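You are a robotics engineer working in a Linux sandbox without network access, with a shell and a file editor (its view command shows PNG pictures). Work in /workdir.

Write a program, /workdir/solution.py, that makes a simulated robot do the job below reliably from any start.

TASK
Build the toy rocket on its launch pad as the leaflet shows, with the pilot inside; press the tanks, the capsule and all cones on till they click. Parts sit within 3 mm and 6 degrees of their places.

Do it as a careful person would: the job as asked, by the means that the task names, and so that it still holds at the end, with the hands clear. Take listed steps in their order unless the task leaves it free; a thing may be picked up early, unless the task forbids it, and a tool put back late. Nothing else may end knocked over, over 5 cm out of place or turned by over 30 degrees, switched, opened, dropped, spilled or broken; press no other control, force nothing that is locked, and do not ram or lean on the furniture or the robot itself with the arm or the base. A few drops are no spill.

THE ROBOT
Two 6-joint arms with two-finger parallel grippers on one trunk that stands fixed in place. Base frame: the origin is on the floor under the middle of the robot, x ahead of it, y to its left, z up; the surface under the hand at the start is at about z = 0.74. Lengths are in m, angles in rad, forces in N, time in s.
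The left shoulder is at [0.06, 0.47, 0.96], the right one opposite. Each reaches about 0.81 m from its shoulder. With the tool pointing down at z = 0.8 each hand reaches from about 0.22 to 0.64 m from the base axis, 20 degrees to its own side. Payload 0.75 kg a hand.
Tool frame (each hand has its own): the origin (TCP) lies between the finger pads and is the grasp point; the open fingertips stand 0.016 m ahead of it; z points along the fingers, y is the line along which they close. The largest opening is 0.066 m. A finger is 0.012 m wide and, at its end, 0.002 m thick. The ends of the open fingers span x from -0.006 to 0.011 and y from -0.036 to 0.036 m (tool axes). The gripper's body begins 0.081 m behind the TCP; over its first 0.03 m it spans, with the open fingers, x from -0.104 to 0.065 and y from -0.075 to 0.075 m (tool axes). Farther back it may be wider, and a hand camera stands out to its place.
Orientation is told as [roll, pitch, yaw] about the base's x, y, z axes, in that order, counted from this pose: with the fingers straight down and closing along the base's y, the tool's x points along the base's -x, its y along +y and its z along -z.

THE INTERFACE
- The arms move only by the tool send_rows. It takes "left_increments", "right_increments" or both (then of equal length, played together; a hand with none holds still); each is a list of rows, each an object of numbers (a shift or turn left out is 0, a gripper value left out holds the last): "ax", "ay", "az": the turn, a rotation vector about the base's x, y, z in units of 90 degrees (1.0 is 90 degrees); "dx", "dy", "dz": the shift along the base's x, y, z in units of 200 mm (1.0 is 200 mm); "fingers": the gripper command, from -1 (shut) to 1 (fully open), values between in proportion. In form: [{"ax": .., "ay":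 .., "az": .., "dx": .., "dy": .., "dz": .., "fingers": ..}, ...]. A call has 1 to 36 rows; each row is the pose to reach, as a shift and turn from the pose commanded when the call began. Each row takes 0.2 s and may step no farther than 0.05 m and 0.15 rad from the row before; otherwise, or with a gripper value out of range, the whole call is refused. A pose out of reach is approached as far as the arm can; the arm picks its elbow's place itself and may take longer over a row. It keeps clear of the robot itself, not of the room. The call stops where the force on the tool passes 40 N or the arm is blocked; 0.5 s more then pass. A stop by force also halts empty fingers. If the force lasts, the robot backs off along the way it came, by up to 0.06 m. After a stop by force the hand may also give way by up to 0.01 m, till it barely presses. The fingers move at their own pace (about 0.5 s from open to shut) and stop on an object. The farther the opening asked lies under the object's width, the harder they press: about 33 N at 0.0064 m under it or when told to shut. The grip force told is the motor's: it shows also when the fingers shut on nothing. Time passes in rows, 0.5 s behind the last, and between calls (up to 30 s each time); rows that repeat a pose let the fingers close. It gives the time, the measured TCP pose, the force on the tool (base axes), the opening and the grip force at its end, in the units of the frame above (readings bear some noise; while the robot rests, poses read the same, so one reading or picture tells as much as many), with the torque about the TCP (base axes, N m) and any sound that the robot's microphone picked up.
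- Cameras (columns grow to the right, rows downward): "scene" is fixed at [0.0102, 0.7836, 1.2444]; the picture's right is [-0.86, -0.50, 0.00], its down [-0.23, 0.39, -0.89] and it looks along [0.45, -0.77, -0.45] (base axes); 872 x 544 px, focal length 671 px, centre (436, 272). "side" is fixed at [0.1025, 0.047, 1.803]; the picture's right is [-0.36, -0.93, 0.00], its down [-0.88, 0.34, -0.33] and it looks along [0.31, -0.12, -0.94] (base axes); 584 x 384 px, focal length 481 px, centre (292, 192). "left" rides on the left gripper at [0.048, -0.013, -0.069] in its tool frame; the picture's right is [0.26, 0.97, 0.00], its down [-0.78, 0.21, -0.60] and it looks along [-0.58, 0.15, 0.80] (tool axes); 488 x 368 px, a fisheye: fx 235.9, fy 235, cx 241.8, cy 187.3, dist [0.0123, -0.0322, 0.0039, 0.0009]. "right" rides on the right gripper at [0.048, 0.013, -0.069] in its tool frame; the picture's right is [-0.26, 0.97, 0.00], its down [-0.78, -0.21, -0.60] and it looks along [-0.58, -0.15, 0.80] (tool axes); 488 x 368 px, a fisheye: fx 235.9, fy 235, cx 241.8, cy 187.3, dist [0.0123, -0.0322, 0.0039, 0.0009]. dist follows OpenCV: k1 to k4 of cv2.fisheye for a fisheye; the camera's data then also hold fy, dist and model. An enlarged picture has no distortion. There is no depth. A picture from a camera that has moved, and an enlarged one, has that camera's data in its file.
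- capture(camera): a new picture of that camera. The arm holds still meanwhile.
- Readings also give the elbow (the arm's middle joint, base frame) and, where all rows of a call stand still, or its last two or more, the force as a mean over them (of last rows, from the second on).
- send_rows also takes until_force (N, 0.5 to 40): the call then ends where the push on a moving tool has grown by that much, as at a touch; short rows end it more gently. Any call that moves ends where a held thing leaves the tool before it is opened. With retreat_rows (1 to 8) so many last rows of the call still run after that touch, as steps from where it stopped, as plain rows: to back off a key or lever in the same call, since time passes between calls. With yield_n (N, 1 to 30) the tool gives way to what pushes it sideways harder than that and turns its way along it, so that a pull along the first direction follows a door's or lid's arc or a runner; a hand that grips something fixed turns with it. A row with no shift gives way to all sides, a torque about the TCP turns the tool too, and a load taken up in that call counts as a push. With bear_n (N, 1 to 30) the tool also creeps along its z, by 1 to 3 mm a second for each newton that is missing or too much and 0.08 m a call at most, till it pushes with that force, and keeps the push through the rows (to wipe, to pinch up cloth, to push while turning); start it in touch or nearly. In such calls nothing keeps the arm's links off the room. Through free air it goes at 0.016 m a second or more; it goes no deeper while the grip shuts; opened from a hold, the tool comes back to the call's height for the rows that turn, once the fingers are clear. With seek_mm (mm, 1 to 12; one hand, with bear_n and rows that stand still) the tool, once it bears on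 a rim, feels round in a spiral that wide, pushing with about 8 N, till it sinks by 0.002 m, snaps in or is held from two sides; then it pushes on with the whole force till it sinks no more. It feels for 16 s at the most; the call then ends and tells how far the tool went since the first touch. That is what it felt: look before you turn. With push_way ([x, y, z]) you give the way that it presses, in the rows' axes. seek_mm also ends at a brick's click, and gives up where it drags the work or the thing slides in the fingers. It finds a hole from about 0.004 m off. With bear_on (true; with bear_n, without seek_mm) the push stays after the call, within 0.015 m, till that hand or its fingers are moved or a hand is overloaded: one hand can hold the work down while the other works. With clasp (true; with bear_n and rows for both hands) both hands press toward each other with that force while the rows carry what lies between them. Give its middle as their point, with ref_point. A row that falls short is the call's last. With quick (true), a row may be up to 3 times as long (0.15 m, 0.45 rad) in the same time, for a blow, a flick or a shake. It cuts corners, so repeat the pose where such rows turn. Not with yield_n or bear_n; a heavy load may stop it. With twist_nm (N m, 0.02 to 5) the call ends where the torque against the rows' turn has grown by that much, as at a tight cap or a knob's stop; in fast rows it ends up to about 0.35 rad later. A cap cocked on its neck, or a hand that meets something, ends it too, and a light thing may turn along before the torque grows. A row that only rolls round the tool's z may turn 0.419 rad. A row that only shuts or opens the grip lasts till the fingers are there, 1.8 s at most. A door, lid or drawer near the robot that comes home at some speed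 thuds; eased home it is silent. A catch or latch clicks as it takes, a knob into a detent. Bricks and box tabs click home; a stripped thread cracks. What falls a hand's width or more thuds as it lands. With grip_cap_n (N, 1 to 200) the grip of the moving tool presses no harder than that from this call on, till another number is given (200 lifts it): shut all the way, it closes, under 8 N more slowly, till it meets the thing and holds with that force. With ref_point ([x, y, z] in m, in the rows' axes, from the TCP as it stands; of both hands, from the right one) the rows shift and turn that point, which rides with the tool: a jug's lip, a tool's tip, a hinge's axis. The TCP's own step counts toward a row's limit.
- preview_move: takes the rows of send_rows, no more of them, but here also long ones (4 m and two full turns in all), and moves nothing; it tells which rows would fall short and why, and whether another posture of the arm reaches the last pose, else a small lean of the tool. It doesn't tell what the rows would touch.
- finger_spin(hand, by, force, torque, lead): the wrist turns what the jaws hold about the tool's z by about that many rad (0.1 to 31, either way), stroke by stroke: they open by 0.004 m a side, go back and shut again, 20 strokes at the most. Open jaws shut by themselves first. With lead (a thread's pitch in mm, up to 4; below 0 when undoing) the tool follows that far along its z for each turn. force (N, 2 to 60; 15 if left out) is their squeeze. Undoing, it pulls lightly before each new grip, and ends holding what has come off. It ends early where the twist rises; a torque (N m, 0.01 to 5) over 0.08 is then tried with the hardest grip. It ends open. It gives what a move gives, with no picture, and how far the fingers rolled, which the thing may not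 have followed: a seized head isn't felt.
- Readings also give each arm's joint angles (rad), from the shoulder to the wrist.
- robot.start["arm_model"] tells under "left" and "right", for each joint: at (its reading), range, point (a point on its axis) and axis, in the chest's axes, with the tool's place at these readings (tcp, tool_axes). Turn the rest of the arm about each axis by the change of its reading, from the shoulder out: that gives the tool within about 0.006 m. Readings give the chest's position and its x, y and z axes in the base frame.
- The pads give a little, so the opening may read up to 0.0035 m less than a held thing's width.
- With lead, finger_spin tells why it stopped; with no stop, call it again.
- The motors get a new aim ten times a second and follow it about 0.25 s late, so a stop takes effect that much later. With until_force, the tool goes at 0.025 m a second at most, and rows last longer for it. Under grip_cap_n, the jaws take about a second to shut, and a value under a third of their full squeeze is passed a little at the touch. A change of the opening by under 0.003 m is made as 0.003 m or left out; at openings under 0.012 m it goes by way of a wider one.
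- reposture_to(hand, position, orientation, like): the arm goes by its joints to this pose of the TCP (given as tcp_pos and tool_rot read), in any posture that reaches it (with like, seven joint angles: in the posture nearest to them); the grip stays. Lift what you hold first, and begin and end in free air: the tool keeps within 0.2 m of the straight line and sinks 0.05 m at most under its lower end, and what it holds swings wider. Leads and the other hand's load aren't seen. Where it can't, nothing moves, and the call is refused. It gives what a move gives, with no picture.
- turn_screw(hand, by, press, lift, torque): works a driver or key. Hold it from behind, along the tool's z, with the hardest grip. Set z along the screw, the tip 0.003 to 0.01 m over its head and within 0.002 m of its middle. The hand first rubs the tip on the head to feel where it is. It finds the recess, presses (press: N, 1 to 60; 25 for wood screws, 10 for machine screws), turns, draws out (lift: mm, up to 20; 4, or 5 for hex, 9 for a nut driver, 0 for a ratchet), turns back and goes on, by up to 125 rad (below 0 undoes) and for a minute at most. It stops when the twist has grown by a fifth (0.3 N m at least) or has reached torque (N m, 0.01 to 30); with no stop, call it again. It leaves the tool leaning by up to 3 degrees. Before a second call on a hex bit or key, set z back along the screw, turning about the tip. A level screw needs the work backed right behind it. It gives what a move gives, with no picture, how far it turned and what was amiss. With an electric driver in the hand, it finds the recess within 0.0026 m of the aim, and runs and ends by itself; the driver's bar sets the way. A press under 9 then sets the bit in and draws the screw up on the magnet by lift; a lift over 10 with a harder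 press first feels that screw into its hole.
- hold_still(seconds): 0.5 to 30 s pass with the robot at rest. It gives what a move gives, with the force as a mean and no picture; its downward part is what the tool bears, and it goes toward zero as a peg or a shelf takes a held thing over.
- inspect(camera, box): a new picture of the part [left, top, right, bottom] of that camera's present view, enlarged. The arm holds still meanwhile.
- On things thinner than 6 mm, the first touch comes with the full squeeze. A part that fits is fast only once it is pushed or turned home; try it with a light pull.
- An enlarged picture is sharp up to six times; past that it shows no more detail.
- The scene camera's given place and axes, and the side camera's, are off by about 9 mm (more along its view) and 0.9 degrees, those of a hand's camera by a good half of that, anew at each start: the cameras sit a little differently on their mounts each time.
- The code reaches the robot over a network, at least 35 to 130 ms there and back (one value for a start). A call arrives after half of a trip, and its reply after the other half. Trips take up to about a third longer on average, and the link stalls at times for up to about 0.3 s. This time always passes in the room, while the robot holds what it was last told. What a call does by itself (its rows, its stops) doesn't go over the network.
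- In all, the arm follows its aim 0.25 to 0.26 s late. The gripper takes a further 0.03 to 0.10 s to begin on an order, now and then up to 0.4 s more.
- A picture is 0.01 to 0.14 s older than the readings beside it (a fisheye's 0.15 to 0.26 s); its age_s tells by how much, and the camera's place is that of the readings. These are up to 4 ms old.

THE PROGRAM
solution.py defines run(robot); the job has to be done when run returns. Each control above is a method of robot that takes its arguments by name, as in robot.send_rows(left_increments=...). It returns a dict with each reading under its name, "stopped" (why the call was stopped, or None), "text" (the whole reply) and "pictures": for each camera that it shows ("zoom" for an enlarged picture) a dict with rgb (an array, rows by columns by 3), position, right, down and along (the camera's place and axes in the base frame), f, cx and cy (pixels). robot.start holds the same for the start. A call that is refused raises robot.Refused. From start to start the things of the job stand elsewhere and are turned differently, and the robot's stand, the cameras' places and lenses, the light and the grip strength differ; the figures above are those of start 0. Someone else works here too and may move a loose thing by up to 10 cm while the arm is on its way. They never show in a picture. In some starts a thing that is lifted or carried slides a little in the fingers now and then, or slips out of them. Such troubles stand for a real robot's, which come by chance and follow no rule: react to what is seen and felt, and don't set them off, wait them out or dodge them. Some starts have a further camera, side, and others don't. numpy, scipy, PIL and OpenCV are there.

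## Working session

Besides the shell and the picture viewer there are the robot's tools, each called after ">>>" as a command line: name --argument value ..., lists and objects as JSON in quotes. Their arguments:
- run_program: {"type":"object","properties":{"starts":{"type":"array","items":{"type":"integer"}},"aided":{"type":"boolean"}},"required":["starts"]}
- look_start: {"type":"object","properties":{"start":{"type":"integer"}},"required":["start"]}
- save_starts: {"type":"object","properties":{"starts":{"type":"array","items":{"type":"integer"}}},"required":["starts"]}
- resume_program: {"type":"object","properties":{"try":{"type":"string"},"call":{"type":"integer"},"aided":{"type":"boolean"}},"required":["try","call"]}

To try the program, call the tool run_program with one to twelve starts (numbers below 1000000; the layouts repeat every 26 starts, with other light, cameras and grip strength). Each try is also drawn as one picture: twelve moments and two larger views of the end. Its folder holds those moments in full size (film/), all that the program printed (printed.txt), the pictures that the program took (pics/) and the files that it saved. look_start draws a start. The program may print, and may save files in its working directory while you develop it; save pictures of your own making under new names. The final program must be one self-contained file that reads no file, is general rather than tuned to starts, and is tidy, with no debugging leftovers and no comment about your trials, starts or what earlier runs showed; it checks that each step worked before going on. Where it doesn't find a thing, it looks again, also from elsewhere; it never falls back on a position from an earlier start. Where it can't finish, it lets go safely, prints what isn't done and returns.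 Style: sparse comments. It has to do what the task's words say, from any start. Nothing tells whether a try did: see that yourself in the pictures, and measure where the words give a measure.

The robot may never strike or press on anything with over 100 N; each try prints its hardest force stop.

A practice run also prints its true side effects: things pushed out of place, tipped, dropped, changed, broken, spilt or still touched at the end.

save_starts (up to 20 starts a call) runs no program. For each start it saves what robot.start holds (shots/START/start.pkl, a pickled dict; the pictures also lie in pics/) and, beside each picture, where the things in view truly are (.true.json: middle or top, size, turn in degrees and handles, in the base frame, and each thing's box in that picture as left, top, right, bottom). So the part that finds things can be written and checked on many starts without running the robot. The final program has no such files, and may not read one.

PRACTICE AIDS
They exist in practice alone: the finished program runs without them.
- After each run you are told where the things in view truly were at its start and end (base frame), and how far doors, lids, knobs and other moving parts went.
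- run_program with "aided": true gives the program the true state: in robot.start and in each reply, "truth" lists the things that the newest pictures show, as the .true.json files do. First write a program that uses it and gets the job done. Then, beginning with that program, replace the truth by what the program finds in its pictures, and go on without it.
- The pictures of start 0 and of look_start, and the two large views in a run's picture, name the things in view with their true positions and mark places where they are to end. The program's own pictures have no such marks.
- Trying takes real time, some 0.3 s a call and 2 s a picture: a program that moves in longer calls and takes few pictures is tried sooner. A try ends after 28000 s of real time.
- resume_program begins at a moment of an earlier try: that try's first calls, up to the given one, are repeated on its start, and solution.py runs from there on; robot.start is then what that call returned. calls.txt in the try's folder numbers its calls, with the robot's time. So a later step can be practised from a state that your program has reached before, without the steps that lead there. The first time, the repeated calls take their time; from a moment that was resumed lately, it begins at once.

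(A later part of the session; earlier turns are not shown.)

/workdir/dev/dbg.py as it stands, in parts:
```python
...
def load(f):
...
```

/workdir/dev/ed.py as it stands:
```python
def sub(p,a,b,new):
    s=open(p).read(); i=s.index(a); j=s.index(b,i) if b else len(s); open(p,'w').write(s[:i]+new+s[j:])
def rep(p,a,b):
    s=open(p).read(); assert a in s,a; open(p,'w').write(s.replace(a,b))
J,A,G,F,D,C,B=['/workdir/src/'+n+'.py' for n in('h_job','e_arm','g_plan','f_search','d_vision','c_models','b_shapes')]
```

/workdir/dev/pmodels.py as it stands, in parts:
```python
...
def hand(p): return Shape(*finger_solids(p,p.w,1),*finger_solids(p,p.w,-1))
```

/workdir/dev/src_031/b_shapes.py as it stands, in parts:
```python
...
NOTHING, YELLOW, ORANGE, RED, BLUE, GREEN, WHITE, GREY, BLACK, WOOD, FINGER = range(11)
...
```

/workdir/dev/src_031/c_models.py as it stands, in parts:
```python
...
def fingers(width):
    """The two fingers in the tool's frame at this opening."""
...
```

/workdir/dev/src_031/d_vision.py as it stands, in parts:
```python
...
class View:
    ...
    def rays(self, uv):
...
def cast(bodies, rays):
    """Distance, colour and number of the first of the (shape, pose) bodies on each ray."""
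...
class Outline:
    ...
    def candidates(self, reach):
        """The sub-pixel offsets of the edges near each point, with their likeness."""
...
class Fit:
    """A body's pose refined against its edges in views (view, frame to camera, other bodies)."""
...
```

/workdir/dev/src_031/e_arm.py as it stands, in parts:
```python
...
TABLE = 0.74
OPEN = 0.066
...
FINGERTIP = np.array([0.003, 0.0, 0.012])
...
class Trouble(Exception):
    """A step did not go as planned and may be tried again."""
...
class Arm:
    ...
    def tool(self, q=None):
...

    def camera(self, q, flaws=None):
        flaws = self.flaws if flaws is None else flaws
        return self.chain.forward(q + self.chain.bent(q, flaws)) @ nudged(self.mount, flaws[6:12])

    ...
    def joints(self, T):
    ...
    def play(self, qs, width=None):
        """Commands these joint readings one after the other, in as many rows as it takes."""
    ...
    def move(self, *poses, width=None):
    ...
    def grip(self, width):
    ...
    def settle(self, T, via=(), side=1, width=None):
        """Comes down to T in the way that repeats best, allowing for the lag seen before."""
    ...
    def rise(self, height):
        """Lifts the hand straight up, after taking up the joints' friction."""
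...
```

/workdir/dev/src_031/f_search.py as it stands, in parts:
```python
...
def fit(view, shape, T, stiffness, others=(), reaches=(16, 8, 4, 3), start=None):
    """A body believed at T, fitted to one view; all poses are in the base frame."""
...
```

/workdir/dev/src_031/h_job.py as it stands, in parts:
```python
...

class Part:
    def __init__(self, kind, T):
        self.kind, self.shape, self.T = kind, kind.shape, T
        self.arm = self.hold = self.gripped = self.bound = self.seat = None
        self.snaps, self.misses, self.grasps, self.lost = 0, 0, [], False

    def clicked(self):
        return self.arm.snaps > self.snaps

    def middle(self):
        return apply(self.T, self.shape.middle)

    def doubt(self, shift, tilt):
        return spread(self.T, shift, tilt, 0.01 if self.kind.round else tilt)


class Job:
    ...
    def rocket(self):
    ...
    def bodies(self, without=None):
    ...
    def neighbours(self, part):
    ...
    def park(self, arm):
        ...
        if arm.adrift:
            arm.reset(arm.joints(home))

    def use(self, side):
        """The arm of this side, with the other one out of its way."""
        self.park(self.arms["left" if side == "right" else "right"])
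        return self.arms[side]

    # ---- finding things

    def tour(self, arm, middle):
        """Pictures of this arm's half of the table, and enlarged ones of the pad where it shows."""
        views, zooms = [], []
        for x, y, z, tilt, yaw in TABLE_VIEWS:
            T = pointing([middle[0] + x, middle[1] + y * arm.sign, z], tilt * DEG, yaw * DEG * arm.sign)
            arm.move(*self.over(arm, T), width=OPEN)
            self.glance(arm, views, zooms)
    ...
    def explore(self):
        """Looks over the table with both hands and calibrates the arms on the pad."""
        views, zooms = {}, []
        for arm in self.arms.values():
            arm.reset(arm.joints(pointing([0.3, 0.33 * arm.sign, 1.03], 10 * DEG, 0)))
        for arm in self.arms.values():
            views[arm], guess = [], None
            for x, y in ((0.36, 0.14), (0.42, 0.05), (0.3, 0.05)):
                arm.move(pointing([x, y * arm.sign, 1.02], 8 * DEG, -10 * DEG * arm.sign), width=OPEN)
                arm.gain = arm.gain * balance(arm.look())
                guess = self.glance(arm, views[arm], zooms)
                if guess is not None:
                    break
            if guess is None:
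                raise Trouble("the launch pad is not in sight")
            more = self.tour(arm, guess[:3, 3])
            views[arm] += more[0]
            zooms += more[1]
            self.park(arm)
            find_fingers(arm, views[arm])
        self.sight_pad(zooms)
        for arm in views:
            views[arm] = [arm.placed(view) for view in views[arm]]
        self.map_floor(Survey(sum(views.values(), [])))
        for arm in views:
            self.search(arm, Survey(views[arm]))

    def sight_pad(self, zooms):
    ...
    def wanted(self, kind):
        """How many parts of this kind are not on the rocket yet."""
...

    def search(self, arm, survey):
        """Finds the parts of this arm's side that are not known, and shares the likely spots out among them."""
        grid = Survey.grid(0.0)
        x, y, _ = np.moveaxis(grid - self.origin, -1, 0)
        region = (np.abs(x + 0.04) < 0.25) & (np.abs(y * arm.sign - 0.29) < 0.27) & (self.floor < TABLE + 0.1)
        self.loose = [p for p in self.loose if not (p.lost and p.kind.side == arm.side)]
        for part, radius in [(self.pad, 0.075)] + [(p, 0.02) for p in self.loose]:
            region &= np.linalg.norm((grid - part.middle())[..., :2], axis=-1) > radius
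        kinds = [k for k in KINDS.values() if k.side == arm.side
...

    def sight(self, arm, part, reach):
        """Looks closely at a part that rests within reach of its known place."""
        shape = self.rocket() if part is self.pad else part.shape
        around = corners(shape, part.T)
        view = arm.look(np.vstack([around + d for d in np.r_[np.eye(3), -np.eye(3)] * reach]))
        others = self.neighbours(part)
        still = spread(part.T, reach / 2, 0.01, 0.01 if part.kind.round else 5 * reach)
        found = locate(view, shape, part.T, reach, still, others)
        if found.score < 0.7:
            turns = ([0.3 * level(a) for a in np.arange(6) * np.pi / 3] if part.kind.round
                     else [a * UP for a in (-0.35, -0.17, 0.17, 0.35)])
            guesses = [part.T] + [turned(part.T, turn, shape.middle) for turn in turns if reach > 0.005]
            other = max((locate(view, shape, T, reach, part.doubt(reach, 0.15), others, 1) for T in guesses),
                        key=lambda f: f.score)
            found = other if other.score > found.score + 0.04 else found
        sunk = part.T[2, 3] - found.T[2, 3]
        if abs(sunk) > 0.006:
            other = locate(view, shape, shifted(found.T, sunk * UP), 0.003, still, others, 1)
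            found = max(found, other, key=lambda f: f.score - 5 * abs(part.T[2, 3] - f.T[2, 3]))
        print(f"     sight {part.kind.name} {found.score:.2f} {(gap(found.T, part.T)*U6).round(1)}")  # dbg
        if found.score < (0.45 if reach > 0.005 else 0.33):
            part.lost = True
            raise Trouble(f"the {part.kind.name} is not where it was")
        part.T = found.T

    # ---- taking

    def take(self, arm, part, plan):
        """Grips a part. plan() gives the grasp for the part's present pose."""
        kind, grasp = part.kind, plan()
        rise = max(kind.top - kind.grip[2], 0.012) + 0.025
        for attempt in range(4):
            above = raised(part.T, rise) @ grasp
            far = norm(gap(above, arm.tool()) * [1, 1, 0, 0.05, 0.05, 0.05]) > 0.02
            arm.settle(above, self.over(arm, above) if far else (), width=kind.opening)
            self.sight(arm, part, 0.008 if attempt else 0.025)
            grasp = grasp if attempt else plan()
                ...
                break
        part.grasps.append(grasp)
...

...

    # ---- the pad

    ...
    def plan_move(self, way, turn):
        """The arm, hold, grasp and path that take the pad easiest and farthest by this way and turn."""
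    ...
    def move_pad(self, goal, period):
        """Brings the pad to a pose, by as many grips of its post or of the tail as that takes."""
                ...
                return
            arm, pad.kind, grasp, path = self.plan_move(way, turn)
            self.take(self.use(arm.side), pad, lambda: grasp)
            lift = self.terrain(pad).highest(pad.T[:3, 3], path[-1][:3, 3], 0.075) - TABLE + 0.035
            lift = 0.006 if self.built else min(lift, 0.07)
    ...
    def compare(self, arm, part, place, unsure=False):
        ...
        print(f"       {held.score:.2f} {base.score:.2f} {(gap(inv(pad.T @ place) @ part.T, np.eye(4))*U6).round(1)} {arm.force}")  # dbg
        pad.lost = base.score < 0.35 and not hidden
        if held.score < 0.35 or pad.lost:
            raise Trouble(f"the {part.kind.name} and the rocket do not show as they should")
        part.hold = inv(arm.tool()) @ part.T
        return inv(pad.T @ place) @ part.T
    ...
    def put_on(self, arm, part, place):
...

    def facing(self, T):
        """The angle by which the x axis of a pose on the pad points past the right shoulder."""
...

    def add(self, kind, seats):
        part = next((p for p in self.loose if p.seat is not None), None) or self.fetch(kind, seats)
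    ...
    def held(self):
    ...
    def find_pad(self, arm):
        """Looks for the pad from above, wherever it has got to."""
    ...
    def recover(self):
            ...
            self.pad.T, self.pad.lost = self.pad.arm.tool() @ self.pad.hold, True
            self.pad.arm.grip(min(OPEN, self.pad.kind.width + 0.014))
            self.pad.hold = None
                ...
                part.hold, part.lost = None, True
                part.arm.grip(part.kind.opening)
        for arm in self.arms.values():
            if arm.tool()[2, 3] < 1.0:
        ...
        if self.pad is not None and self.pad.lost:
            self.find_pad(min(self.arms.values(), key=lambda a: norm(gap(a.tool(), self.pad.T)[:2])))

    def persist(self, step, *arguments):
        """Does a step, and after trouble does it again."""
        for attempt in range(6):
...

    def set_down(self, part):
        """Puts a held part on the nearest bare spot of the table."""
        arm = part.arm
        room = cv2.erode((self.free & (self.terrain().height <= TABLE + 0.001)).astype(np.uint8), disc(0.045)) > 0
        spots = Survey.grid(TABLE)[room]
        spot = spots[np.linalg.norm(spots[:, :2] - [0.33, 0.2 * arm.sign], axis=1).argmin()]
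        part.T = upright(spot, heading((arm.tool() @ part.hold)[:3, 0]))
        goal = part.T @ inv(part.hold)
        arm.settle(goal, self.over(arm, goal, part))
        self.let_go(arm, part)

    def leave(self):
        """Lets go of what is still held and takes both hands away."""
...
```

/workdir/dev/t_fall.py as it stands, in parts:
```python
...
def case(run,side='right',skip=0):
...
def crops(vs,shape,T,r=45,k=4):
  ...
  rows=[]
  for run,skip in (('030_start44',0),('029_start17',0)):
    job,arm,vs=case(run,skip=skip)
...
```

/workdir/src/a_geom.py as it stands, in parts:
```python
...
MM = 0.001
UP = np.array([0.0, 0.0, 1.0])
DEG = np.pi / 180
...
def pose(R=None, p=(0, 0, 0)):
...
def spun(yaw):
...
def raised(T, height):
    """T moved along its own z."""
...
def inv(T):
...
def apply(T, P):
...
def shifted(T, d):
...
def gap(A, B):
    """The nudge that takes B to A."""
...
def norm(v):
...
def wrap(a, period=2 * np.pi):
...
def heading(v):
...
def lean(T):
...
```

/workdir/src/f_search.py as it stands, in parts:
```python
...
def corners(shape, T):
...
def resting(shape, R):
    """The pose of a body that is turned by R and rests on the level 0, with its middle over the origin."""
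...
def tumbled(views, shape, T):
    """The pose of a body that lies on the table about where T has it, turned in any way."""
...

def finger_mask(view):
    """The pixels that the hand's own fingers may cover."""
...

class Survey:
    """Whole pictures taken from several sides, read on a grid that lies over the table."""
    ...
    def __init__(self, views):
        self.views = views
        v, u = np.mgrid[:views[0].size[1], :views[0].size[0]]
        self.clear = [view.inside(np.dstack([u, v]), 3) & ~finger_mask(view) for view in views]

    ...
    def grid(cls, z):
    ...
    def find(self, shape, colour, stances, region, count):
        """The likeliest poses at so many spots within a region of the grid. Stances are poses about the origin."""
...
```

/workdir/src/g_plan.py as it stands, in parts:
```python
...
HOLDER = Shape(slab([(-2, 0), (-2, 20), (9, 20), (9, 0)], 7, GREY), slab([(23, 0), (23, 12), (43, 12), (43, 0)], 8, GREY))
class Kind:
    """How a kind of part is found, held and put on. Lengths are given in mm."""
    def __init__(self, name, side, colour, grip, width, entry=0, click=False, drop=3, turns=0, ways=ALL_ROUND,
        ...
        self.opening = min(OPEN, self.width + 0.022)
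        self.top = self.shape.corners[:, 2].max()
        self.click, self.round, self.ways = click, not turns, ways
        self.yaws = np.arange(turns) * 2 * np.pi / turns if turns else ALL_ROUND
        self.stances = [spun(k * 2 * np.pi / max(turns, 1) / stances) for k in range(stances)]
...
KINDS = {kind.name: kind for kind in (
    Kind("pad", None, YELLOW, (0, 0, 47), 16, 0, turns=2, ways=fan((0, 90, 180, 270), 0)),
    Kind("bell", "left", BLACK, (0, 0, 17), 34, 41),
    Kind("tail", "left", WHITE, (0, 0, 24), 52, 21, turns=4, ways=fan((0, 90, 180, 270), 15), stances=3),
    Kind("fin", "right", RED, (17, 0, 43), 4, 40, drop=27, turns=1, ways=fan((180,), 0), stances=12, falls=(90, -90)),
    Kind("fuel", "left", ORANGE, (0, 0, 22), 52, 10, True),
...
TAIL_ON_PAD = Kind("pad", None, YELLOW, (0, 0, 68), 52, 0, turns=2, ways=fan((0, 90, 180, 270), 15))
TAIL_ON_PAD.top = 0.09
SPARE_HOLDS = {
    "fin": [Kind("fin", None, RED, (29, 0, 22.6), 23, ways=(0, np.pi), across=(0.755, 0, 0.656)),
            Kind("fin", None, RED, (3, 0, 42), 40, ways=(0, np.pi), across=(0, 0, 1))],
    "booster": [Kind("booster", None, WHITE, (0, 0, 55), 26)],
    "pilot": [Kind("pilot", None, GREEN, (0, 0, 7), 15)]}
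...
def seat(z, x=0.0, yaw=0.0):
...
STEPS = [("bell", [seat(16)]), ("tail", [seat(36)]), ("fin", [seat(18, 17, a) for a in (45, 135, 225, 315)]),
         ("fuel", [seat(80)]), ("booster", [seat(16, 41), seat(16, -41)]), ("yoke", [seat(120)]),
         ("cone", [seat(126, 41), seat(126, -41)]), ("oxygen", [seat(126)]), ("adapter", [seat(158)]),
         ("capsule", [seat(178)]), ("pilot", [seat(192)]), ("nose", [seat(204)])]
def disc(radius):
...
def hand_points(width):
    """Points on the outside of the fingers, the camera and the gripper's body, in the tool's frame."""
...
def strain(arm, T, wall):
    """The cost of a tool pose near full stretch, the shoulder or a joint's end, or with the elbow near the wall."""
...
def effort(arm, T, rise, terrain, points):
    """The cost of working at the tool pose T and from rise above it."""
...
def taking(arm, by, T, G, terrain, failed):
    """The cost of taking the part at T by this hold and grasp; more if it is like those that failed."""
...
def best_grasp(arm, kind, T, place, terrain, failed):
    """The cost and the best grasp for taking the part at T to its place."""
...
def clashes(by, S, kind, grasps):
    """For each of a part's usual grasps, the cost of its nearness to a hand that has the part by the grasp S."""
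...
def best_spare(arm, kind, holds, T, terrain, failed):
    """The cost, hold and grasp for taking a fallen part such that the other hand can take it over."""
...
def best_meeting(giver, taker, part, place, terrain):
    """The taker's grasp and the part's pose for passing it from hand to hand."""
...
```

View /workdir/v/a.png

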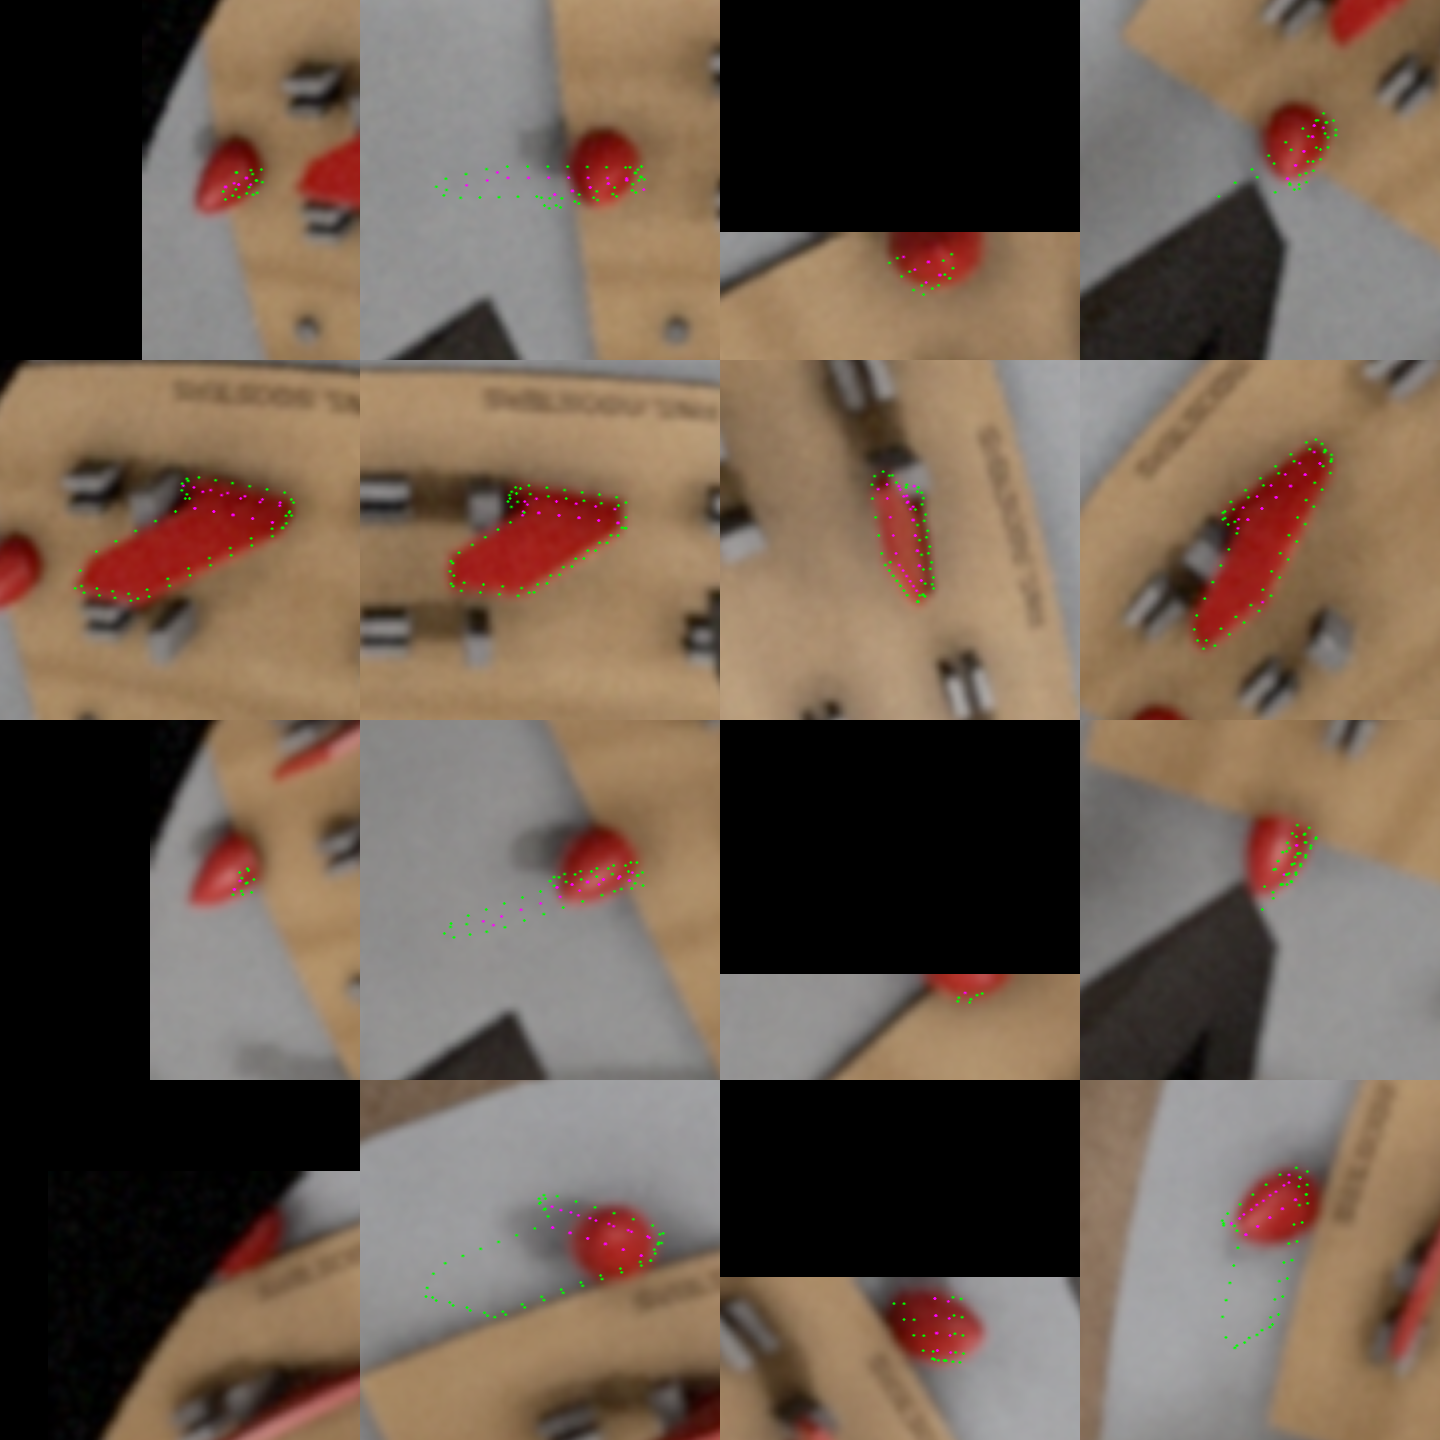

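```bash
cd /workdir; tail -30 runs/029_start17/log.txt | head -22; grep -n "rocket fin" runs/029_start17/printed.txt | head -3; python - <<'EOF'
import pickle
s=pickle.load(open('shots/0/start.pkl','rb')); print(s['arm_model']['right']['range'])
EOF
```

```text
     plan fin 30.6 tilt 28 q [ 30.  21. 120. -18.  47. 139.]
     sight fin 0.48 [-6.5 -0.1 -4.2  4.9  6.4 -2.4]
     plan fin 30.3 tilt 28 q [ 25.  22. 118.  -8.  49. 129.]
     sight fin 0.38 [-2.9  1.  -0.7  0.9  3.4 -1.1]
Trouble: the fin is not where it was.
     plan fin 30.7 tilt 28 q [ 35.  27. 114. -23.  58. 145.]
     plan fin 30.7 tilt 28 q [ 35.  27. 114. -23.  58. 145.]
     sight fin 0.45 [-5.7  1.1  4.5  0.3  5.8 -4.8]
Trouble: the fin is not where it was.
Traceback (most recent call last):
  File "solution.py", line 16, in run
    job.persist(job.add,kind,s); save(job,kind.name)
    ~~~~~~~~~~~^^^^^^^^^^^^^^^^
  File "/workdir/src/h_job.py", line 535, in persist
    raise last
  File "/workdir/src/h_job.py", line 531, in persist
    return step(*arguments)
  File "/workdir/src/h_job.py", line 469, in add
    part = next((p for p in self.loose if p.seat is not None), None) or self.fetch(kind, seats)
                                                                        ~~~~~~~~~~^^^^^^^^^^^^^
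  File "/workdir/src/h_job.py", line 463, in fetch
    self.take(arm, part, lambda: plan(part)[1])
[[-3.05433, 3.05433], [-1.81514, 1.22173], [0.0, 0.0], [0.03491, 3.10669], [-3.05433, 3.05433], [-1.8326, 2.19911], [-3.05433, 3.05433]]
```

```bash
cd /workdir/dev; cat > /tmp/x.py <<'EOF'
from ed import *
sub(F,"def finger_mask(view):","class Survey:",'''def covered(view, bodies):
    """The pixels that these (shape, pose) bodies may cover."""
    v, u = np.mgrid[2:view.size[1]:4, 2:view.size[0]:4]
    depth = cast([(shape, view.C @ T) for shape, T in bodies], view.rays(np.c_[u.ravel(), v.ravel()]))[0]
    mask = cv2.dilate(np.isfinite(depth).astype(np.uint8).reshape(u.shape), np.ones((3, 3)))
    return cv2.resize(mask, tuple(view.size), interpolation=cv2.INTER_NEAREST) > 0


''')
rep(F,"~finger_mask(view) for","~covered(view, [view.hand]) for")
EOF
PYTHONPATH=. python /tmp/x.py
cat > t_fall2.py <<'EOF'
from t_fall import *
rows=[]
for run,skip in (('030_start44',0),('029_start17',0)):
    job,arm,vs=case(run,skip=skip)
    kind=KINDS['fin']; shape=kind.shape
    for v in vs: v.colours[covered(v,[(p.shape,p.T) for p in job.loose if p.kind is not kind]+[(job.rocket(),job.pad.T)])]=0
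    sv=Survey(vs); grid=Survey.grid(0.)
    x,y,_=np.moveaxis(grid-job.origin,-1,0)
    region=(np.abs(x+.04)<.25)&(np.abs(y*arm.sign-.29)<.27)
    for p,r in [(job.pad,.075)]+[(p,.02) for p in job.loose if p.kind is not kind]: region&=np.linalg.norm((grid-p.middle())[...,:2],axis=-1)>r
    t=time.time(); c=sv.find(shape,kind.colour,kind.fallen,region,1)+sv.find(shape,kind.colour,kind.stances,region,1); print(time.time()-t,[apply(T,shape.middle).round(3) for T in c])
    views=[(v,v.C,[v.hand]) for v in vs]
    for k,T in enumerate(c):
        t=time.time(); T=tumbled(views,shape,T); part=Part(kind,T)
        fits = [fit(view, kind.shape, T, part.doubt(0.005, 0.12), (), (5, 4, 3)) for view in vs]
        print(round(time.time()-t),sum(f.score * f.count for f in fits) / (sum(f.count for f in fits) + 10),part.middle(),T[:3,1],T[:3,2],corners(shape,T)[:,2].min())
        rows.append(crops(vs,shape,T))
cv2.imwrite('/workdir/v/a.png',cv2.resize(np.vstack(rows),None,fx=.7,fy=.7))
EOF
python t_fall2.py
```

```text
1.6792304515838623 [array([ 0.48 , -0.261,  0.749]), array([ 0.468, -0.249,  0.776])]
7 0.6936261108815028 [ 0.471  -0.2509  0.769 ] [ 0.8192 -0.4158 -0.395 ] [ 0.3986  0.908  -0.1292] 0.7436757555703835
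7 0.6926436085527672 [ 0.4712 -0.2511  0.7688] [ 0.7914 -0.4405 -0.4239] [ 0.422   0.8953 -0.1425] 0.743278486265015
1.412827491760254 [array([ 0.351, -0.345,  0.749]), array([ 0.369, -0.341,  0.776])]
7 0.48554737536554077 [ 0.3592 -0.3385  0.7712] [0.9147 0.0683 0.3984] [ 0.0539  0.9562 -0.2878] 0.7417664047612192
7 0.6517212206172844 [ 0.3681 -0.3408  0.7704] [ 0.9999 -0.0123 -0.0034] [ 0.0115  0.9841 -0.1772] 0.7437355008916682
```

View /workdir/v/a.png

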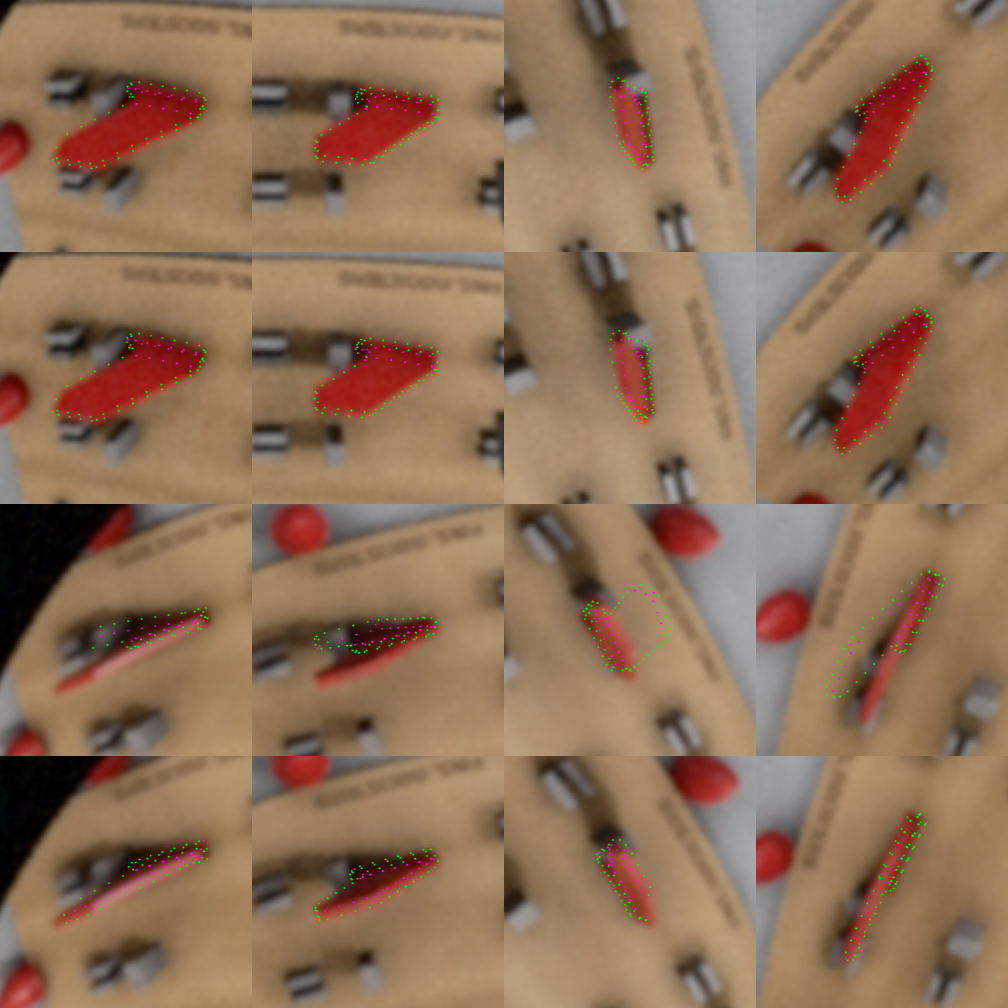

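```bash
cd /workdir/dev; cat > /tmp/x.py <<'EOF'
from ed import *
rep(G,'''    "fin": [Kind("fin", None, RED, (29, 0, 22.6), 23,''','''    "fin": [Kind("fin", None, RED, (34, 0, 17), 4, ways=(0, np.pi)),
            Kind("fin", None, RED, (29, 0, 22.6), 23,''')
sub(J,"class Part:","    def clicked",'''class Part:
    def __init__(self, kind, T, side=None):
        self.kind, self.shape, self.T, self.side = kind, kind.shape, T, side
        self.arm = self.by = self.taken = self.hold = self.gripped = self.bound = self.seat = None
        self.snaps, self.misses, self.lost, self.grasps, self.awkward = 0, 0, 0, [], False

''')
sub(J,"    def use(self, side):","    # ---- finding",'''    def other(self, arm):
        return self.arms["left" if arm.side == "right" else "right"]

    def use(self, arm):
        """This arm, with the other one out of its way."""
        self.park(self.other(arm))
        return arm

''')
rep(J,"            self.search(arm, Survey(views[arm]))\n","            self.search(arm, views[arm], [kind for kind in KINDS.values() if kind.side == arm.side])\n        self.fixtures = [(HOLDER, p.T) for p in self.loose if p.kind.name == \"fin\"]\n")
sub(J,"    def search(self, arm, survey):","    def sight(self",'''    def candidates(self, survey, kind, count, region, again):
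        """Scored poses for so many parts of a kind; on a second look also for parts that have fallen over."""
        def scored(T):
            doubt = Part(kind, T).doubt(0.005, 0.12)
            fits = [fit(view, kind.shape, T, doubt, (), (5, 4, 3)) for view in survey.views]
            return sum(f.score * f.count for f in fits) / (sum(f.count for f in fits) + 10), T

        hits = [scored(T) for T in survey.find(kind.shape, kind.colour, kind.stances, region, count + 3)]
        if again and sum(score > 0.6 for score, _ in hits) < count:
            seeds = [T for _, T in hits[:count]] + survey.find(kind.shape, kind.colour, kind.fallen, region, count + 1)
            fallen = [scored(tumbled(survey.sights, kind.shape, T)) for T in seeds]
            print("     fallen", [(round(s, 2), apply(T, kind.shape.middle).round(3), round(lean(T) / DEG)) for s, T in hits + fallen])  # dbg
            hits += [(score - 0.04, T) for score, T in fallen]
        return hits

    def search(self, arm, views, kinds, again=False):
        """Finds the parts of these kinds that are not known, and shares the likely spots out among them."""
        self.loose = [p for p in self.loose if not p.lost]
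        for view in views if again else ():
            view.colours[covered(view, self.bodies())] = 0
        survey, grid = Survey(views), Survey.grid(0.0)
        x, y, _ = np.moveaxis(grid - self.origin, -1, 0)
        region = (np.abs(x + 0.04) < 0.25) & (np.abs(y * arm.sign - 0.29) < 0.27 + 0.06 * again)
        region &= self.floor < TABLE + 0.1
        for part, radius in [(self.pad, 0.075)] + [(p, 0.02) for p in self.loose]:
            region &= np.linalg.norm((grid - part.middle())[..., :2], axis=-1) > radius
        kinds = [k for k in kinds for _ in range(self.wanted(k) - sum(p.kind is k for p in self.loose))]
        hits = [(score, Part(kind, T, arm.side)) for kind in dict.fromkeys(kinds)
                for score, T in self.candidates(survey, kind, kinds.count(kind), region, again)]
        spots = []
        for score, part in sorted(hits, key=lambda h: -h[0]):
            spot = next((s for at, s in spots if norm((at - part.middle())[:2]) < 0.025), None)
            if spot is None:
                spots.append((part.middle(), spot := {}))
            spot.setdefault(part.kind, (score, part))
        table = np.reshape([spot.get(kind, [0])[0] for kind in kinds for _, spot in spots], (len(kinds), len(spots)))
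        for i, j in zip(*linear_sum_assignment(-table ** 2)):
            if table[i, j] > 0.45:
                part = spots[j][1][kinds[i]][1]
                fits = [Fit(part.shape, part.T, survey.sights, part.T, part.doubt(0.005, tilt), (5, 4, 3))
                        for tilt in (0.005, 0.12)]
                part.T = max(fits, key=lambda f: f.score - 0.03 * (lean(f.T) > 2 * DEG)).T
                self.loose.append(part)

    def known(self, kind):
        """The parts of this kind, after another look over the table if one has got lost or none is known."""
        first = self.arms[kind.side]
        for arm in (first, self.other(first), None):
            parts = [p for p in self.loose if p.kind is kind]
            if parts and not any(p.lost for p in parts):
                return parts
            if arm is not None:
                kinds = [k for k in KINDS.values() if k is kind or k.side == arm.side]
                self.search(arm, self.tour(self.use(arm), self.origin)[0], kinds, True)
        raise Trouble(f"no {kind.name} is in sight")

''')
rep(F,"        self.views = views\n","        self.views, self.sights = views, [(view, view.C, [view.hand]) for view in views]\n")
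rep(J,"        others = self.neighbours(part)\n","        others = self.neighbours(part) + [self.other(arm).hand()]\n")
rep(A,"    def camera(self, q, flaws=None):",'''    def hand(self):
        return fingers(self.width), self.tool()

    def camera(self, q, flaws=None):''')
rep(J,"""            part.lost = True
            raise Trouble(f"the {part.kind.name} is not where it was")
        part.T = found.T
""","""            part.lost += 1
            raise Trouble(f"the {part.kind.name} is not where it was")
        part.T, part.lost = found.T, 0
""")
sub(J,"    def take(self, arm, part, plan):","    # ---- the pad",'''    def take(self, arm, part, by, plan):
        """Grips a part by a hold. plan() gives the grasp for the part's present pose."""
        grasp = plan()
        for attempt in range(4):
            above = shifted(part.T @ grasp, (by.over + 0.025) * UP)
            far = norm(gap(above, arm.tool()) * [1, 1, 0, 0.05, 0.05, 0.05]) > 0.02
            arm.settle(above, self.over(arm, above) if far else (), width=by.opening)
            self.sight(arm, part, 0.008 if attempt else 0.025)
            grasp = grasp if attempt else plan()
            miss = gap(shifted(part.T @ grasp, (by.over + 0.025) * UP), arm.tool())
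            if norm(miss[:3]) < 0.005 and norm(miss[3:]) < 5 * DEG:
                break
        part.grasps.append(grasp)
        for attempt in range(4):
            arm.settle(part.T @ grasp)
            self.sight(arm, part, 0.004)
            miss = inv(part.T @ grasp) @ arm.tool()
            if np.abs(apply(miss, FINGERTIP) - FINGERTIP).max() < 0.0018:
                break
        taken = arm.tool()
        arm.grip(0.0)
        print(f"     width {arm.width*1e3:.1f} of {by.width*1e3:.0f}")  # dbg
        if abs(arm.width + 0.0015 - by.width) > min(0.005, by.width / 2):
            arm.grip(by.opening)
            raise Trouble(f"the fingers did not close on the {by.name}")
        hold = inv(taken) @ part.T
        part.hold = part.gripped = shifted(hold, [0, -apply(hold, by.grip)[1], 0])
        part.arm, part.by, part.taken, part.snaps = arm, by, taken, arm.snaps

    def let_go(self, arm, part):
        """Eases off, opens the fingers and draws them up."""
        arm.play([arm.q + 0.5 * arm.lag])
        arm.grip(min(OPEN, part.by.width + 0.014))
        part.hold = None
        arm.rise(part.by.over + 0.022)

    def hand_over(self, part, place):
        """Holds a part out to the other hand, which takes it in the way it goes on."""
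        giver, taker, opening = self.use(part.arm), self.other(part.arm), part.by.opening
        part.T = giver.tool() @ part.hold
        self.sight(giver, part, 0.008)
        part.hold = inv(giver.tool()) @ part.T
        grasp, meeting = best_meeting(giver, taker, part, self.pad.T @ place, self.terrain())
        offer = meeting @ inv(part.hold)
        up, over = self.over(giver, offer, part)
        giver.move(shifted(up, max(over[2, 3] - up[2, 3], 0) * UP), over, offer)
        part.T = giver.tool() @ part.hold
        taker.move(shifted(part.T @ grasp, (part.kind.over + 0.07) * UP))
        try:
            self.take(taker, part, part.kind, lambda: grasp)
        except Trouble:
            taker.rise(0.07)
            raise
        part.awkward = False
        giver.grip(opening)
        giver.move(raised(giver.tool(giver.aim), -0.07))

''')
rep(G,"        self.top = self.shape.corners[:, 2].max()\n","        self.top = self.shape.corners[:, 2].max()\n        self.over = max(self.top - self.grip[2], 0.012)\n")
rep(G,"TAIL_ON_PAD.top = 0.09\n","TAIL_ON_PAD.over = 0.022\n")
rep(J,"""            arm, pad.kind, grasp, path = self.plan_move(way, turn)
            self.take(self.use(arm.side), pad, lambda: grasp)
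""","""            arm, by, grasp, path = self.plan_move(way, turn)
            self.take(self.use(arm), pad, by, lambda: grasp)
""")
rep(J,"""        pad.lost = base.score < 0.35 and not hidden
        if held.score < 0.35 or pad.lost:
""","""        pad.lost = base.score < 0.35 and not hidden
        part.lost = (part.lost + 1) * (held.score < 0.35)
        if part.lost or pad.lost:
""")
sub(J,"    def facing(self, T):","    def add(self, kind",'''    def facing(self, arm, T):
        """The angle by which the x axis of a pose on the pad points past this arm's shoulder."""
        return abs(wrap(heading(arm.chain.shoulder - self.pad.T[:3, 3]) - heading(T[:3, 0])))

    def handiest(self, arm, seats):
        return min(seats, key=lambda seat: self.facing(arm, self.pad.T @ seat))

    def present(self, arm, kind, seats, best, leeway):
        """Turns the pad, if need be, till one of these seats, or better two, face the arm within its reach."""
        grasps = [kind.grasp(30 * DEG, way) for way in kind.ways]
        firsts = [min((strain(arm, p.T @ G, self.wall) for p in self.loose if p.kind is kind), default=0) for G in grasps]

        def putting(place):
            costs = [strain(arm, raised(place @ spun(yaw), kind.entry) @ G, self.wall) + first - min(firsts)
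                     for G, first in zip(grasps, firsts) for yaw in kind.yaws]
            askew = abs(self.facing(arm, place) - best) / leeway
            return min(costs) + 2 * askew ** 2 + 100 * (askew > 1)

        def cost(turn):
            first, *rest = sorted(putting(self.pad.T @ spun(turn) @ seat) for seat in seats)
            return first + sum(min(second, 6) for second in rest[:1]) + 6 * (turn != 0) + 0.05 * abs(turn)

        turns = [0.0] + [sign * a * DEG for a in range(12, 181, 6) for sign in (-1, 1)]
        print(f"     present {cost(0.0):.1f} {min(map(cost, turns)):.1f} {min(turns, key=cost)/DEG:.0f}")  # dbg
        self.move_pad(self.pad.T @ spun(min(turns, key=cost)), 2 * np.pi)

    def spare_hold(self, part):
        """The hold for a fallen part that is better taken for the other hand than in the usual way, else None."""
        if lean(part.T) < 25 * DEG:
            return None
        arm, kind, terrain = self.arms[part.side], part.kind, self.terrain(part)
        usual = min(taking(arm, kind, part.T, G, terrain, part.grasps) for _, row in kind.grasps() for G in row)
        cost, by, _ = best_spare(arm, kind, SPARE_HOLDS.get(kind.name, [kind]), part.T, terrain, part.grasps)
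        print(f"     spare {cost:.1f} {by.width} usual {usual:.1f} {part.T[:3].round(3).tolist()}")  # dbg
        return by if cost + 5 < usual else None

    def pick(self, kind, seats):
        """Takes up the handiest part of this kind, with the pad turned to suit the arm that is to put it on."""
        def plan(part):
            arm = self.arms[part.side]
            place = self.pad.T @ self.handiest(arm, seats)
            return best_grasp(arm, kind, part.T, place, self.terrain(part), part.grasps)

        def spare_plan():
            return best_spare(arm, kind, [spare], part.T, self.terrain(part), part.grasps)[2]

        part = min(self.known(kind), key=lambda p: plan(p)[0] + 30 * lean(p.T) if norm(gap(p.T, self.pad.T)[:2]) > 0.06 else 0)
        arm, spare = self.arms[part.side], self.spare_hold(part)
        if kind.name == "fin":
            self.present(self.other(arm) if spare else arm, kind, seats, 0.0, 60 * DEG)
        if kind.name == "fuel":
            self.present(self.arms["right"], KINDS["yoke"], dict(STEPS)["yoke"], 90 * DEG, 40 * DEG)
        self.take(self.use(arm), part, spare or kind, spare_plan if spare else lambda: plan(part)[1])
        part.awkward = spare is not None
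        arm.rise(0.035)
        return part

    def fetch(self, kind, seats):
        """Takes a part of this kind, unless one is in the hand, and puts it on the handiest free seat."""
        seats = [T for T in seats if not any(k is kind and norm((T - S)[:3, 3]) < MM for k, S in self.built)]
        part = self.held() or self.pick(kind, seats)
        if part.awkward:
            self.hand_over(part, self.handiest(self.other(part.arm), seats))
        self.put_on(self.use(part.arm), part, self.handiest(part.arm, seats))
        return part

''')
rep(J,"self.pad.kind.width + 0.014","self.pad.by.width + 0.014")
rep(J,"                part.arm.grip(part.kind.opening)\n","                part.arm.grip(part.by.opening)\n")
rep(J,'''            self.find_pad(min(self.arms.values(), key=lambda a: norm(gap(a.tool(), self.pad.T)[:2])))
''','''            self.find_pad(min(self.arms.values(), key=lambda a: norm(gap(a.tool(), self.pad.T)[:2])))
        if self.held() is not None and part.lost > 1:
            self.set_down(part)
''')
sub(J,"    def set_down(self, part):","    def leave",'''    def set_down(self, part):
        """Puts a held part on a bare spot of the table, the way it was taken."""
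        arm = self.use(part.arm)
        room = cv2.erode((self.free & (self.terrain().height <= TABLE + 0.001)).astype(np.uint8), disc(0.045)) > 0
        spots = Survey.grid(TABLE)[room]
        spot = spots[np.linalg.norm(spots[:, :2] - [0.38, 0.2 * arm.sign], axis=1).argmin()]
        part.T = shifted(resting(part.shape, (part.taken @ part.hold)[:3, :3]), spot + 0.002 * UP)
        goal = part.T @ inv(part.hold)
        arm.settle(goal, self.over(arm, goal, part))
        self.let_go(arm, part)

''')
EOF
PYTHONPATH=. python /tmp/x.py; grep -n "look_again\|use(\|\.lost" ../src/h_job.py
cat > t_spare.py <<'EOF'
from t_fall import *
for run in ('030_start44','029_start17'):
    job,arm,vs=case(run)
    kind=KINDS['fin']; job.loose=[p for p in job.loose if p.kind is not kind]
    for p in job.loose: p.side=p.kind.side
    for k in job.built[2:]: pass
    job.built=job.built[:2]+[(kind,s) for s in dict(STEPS)['fin'][:3]]
    t=time.time(); job.search(arm,vs,[kind],True); part=job.loose[-1]; print(time.time()-t,part.kind.name,part.middle())
    ter=job.terrain(part)
    for by in SPARE_HOLDS['fin']:
        t=time.time(); c,by,S=best_spare(arm,kind,[by],part.T,ter,[]); print(by.width,round(c,1),round(taking(arm,by,part.T,S,ter,[]),1),(part.T@S)[:3,2],S[:3,2],(arm.joints(part.T@S)/DEG).round(),time.time()-t)
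        part.by,part.hold=by,inv(S); taker=job.other(arm); seat=job.handiest(taker,dict(STEPS)['fin'])
        t=time.time(); G,T=best_meeting(arm,taker,part,job.pad.T@seat,job.terrain()); pts=hand_points(OPEN)
        print('   meet',round(time.time()-t),T[:3,3],round(lean(T)/DEG),'clash',clashes(by,S,kind,[G]),'G',G[:3,2],'giver',(T@S)[:3,2],(arm.joints(T@S)/DEG).round(),round(effort(arm,T@S,-.03,ter,pts),1),'taker',(T@G)[:3,2],(taker.joints(T@G)/DEG).round(),round(effort(taker,T@G,.08,ter,pts),1))
        part.hold=None
    print(job.spare_hold(part))
EOF
python t_spare.py
```

```text
15:        self.snaps, self.misses, self.lost, self.grasps, self.awkward = 0, 0, 0, [], False
68:    def use(self, arm):
179:        self.loose = [p for p in self.loose if not p.lost]
211:            if parts and not any(p.lost for p in parts):
215:                self.search(arm, self.tour(self.use(arm), self.origin)[0], kinds, True)
239:            part.lost += 1
241:        part.T, part.lost = found.T, 0
283:        giver, taker, opening = self.use(part.arm), self.other(part.arm), part.by.opening
341:            self.take(self.use(arm), pad, by, lambda: grasp)
391:        pad.lost = base.score < 0.35 and not hidden
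392:        part.lost = (part.lost + 1) * (held.score < 0.35)
393:        if part.lost or pad.lost:
489:            pad.lost = True
491:        part.seat, part.lost = None, True
546:        self.take(self.use(arm), part, spare or kind, spare_plan if spare else lambda: plan(part)[1])
557:        self.put_on(self.use(part.arm), part, self.handiest(part.arm, seats))
590:                pad.T, pad.lost = found.T, False
598:            self.pad.T, self.pad.lost = self.pad.arm.tool() @ self.pad.hold, True
607:                part.hold, part.lost = None, True
614:        if self.pad is not None and self.pad.lost:
616:        if self.held() is not None and part.lost > 1:
633:        arm = self.use(part.arm)
     fallen [(0.4, array([ 0.468, -0.249,  0.776]), 0), (0.38, array([ 0.468, -0.274,  0.776]), 0), (0.32, array([ 0.468, -0.228,  0.776]), 0), (0.34, array([ 0.468, -0.295,  0.776]), 0), (0.69, array([ 0.471, -0.251,  0.769]), 98), (0.69, array([ 0.471, -0.251,  0.769]), 97), (0.38, array([ 0.489, -0.255,  0.755]), 128)]
23.88609790802002 fin [ 0.471  -0.2509  0.7689]
0.004 0.2 0.2 [-0.4183  0.0538 -0.9067] [-1.  0.  0.] [ 21.  50.  67.  11.  85. -44.] 0.015843629837036133
   meet 1 [0.3196 0.144  0.8633] 29 clash [1.8334011711045144] G [-0.2419  0.     -0.9703] giver [ 0.7574  0.4373 -0.4848] [ 81.  43.  74. -75.  44. 102.] 1.4 taker [-0.2241 -0.1294 -0.9659] [-44.  19.  93. -15.  71. -68.] 0.4
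0.023 32.7 32.7 [ 0.0868  0.6877 -0.7208] [-0.6543  0.07    0.753 ] [  9.  36. 109.  68.  45.  -6.] 0.015463590621948242
   meet 1 [0.33   0.0325 0.8644] 36 clash [0.0] G [-0.3584  0.     -0.9336] giver [0.07   0.9719 0.2246] [ 48.  46. 109. 142.  82. -72.] 2.2 taker [-0.     -0.2588 -0.9659] [ -54.   23.   86.  -10.   57. -139.] 1.5
0.04 80.6 65.7 [ 0.2798 -0.2594 -0.9243] [-0.7071  0.7071 -0.    ] [ 39.  39.  96. -32.  46. -94.] 0.017978906631469727
   meet 1 [0.324  0.0396 0.8633] 29 clash [28.048412296880553] G [-0.2419  0.     -0.9703] giver [ 0.9216  0.182  -0.3428] [ 81.  42.  82. -84.  62.   9.] 0.6 taker [-0.1294 -0.2241 -0.9659] [ -52.   27.   79.  -15.   66. -107.] 0.9
     spare 0.2 0.004 usual 258.7 [[0.418, 0.814, 0.403, 0.45], [-0.054, -0.421, 0.906, -0.278], [0.907, -0.401, -0.132, 0.754]]
<vis.Kind object at 0x7f0f4a01f7a0>
     fallen [(0.57, array([ 0.369, -0.341,  0.776]), 0), (0.41, array([ 0.366, -0.37 ,  0.776]), 0), (0.26, array([ 0.348, -0.351,  0.776]), 0), (0.31, array([ 0.358, -0.314,  0.776]), 0), (0.65, array([ 0.368, -0.341,  0.77 ]), 100), (0.39, array([ 0.361, -0.357,  0.764]), 101), (0.41, array([ 0.36 , -0.321,  0.776]), 144)]
22.566855669021606 fin [ 0.3681 -0.3408  0.7695]
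0.004 0.1 0.1 [-0.0179 -0.6585 -0.7524] [-0.866  0.    -0.5  ] [ 39.  34. 107. -28.  70. -29.] 0.016429901123046875
   meet 1 [0.3176 0.0376 0.8644] 36 clash [51.1703422985567] G [-0.3584  0.     -0.9336] giver [ 0.2876  0.2876 -0.9135] [66. 27. 84. -9. 46. 29.] 0.1 taker [-0.183  -0.183  -0.9659] [-50.  29.  76. -19.  72. -91.] 0.8
0.023 12.3 12.3 [-0.4347  0.5587 -0.7063] [-0.5896 -0.4382  0.6785] [ -0.  36. 108.  39.  70. -29.] 0.011922121047973633
   meet 1 [0.3212 0.1348 0.9444] 36 clash [0.0] G [-0.3584  0.     -0.9336] giver [0.0584 0.9776 0.2024] [ 57.  41.  93. 150.  60. -71.] 2.1 taker [-0.1294 -0.2241 -0.9659] [-42.   9.  92. -19.  75. -99.] 0.8
0.04 71.1 58.4 [-0.2702 -0.183  -0.9452] [-0.9659 -0.2588  0.    ] [ 24.  33. 107.  -0.  57.  31.] 0.015935659408569336
   meet 1 [0.3955 0.0831 0.8644] 36 clash [42.32947151597013] G [-0.3584  0.     -0.9336] giver [-0.0477  0.8218 -0.5678] [47. 44. 67. 64. 40. 18.] 0.4 taker [-0.067  -0.25   -0.9659] [ -41.   26.   81.  -18.   65. -111.] 1.0
     spare 0.1 0.004 usual 132.3 [[0.012, 1.0, 0.015, 0.367], [0.194, -0.017, 0.981, -0.375], [0.981, -0.009, -0.194, 0.754]]
<vis.Kind object at 0x7f0f4a01f7a0>
```

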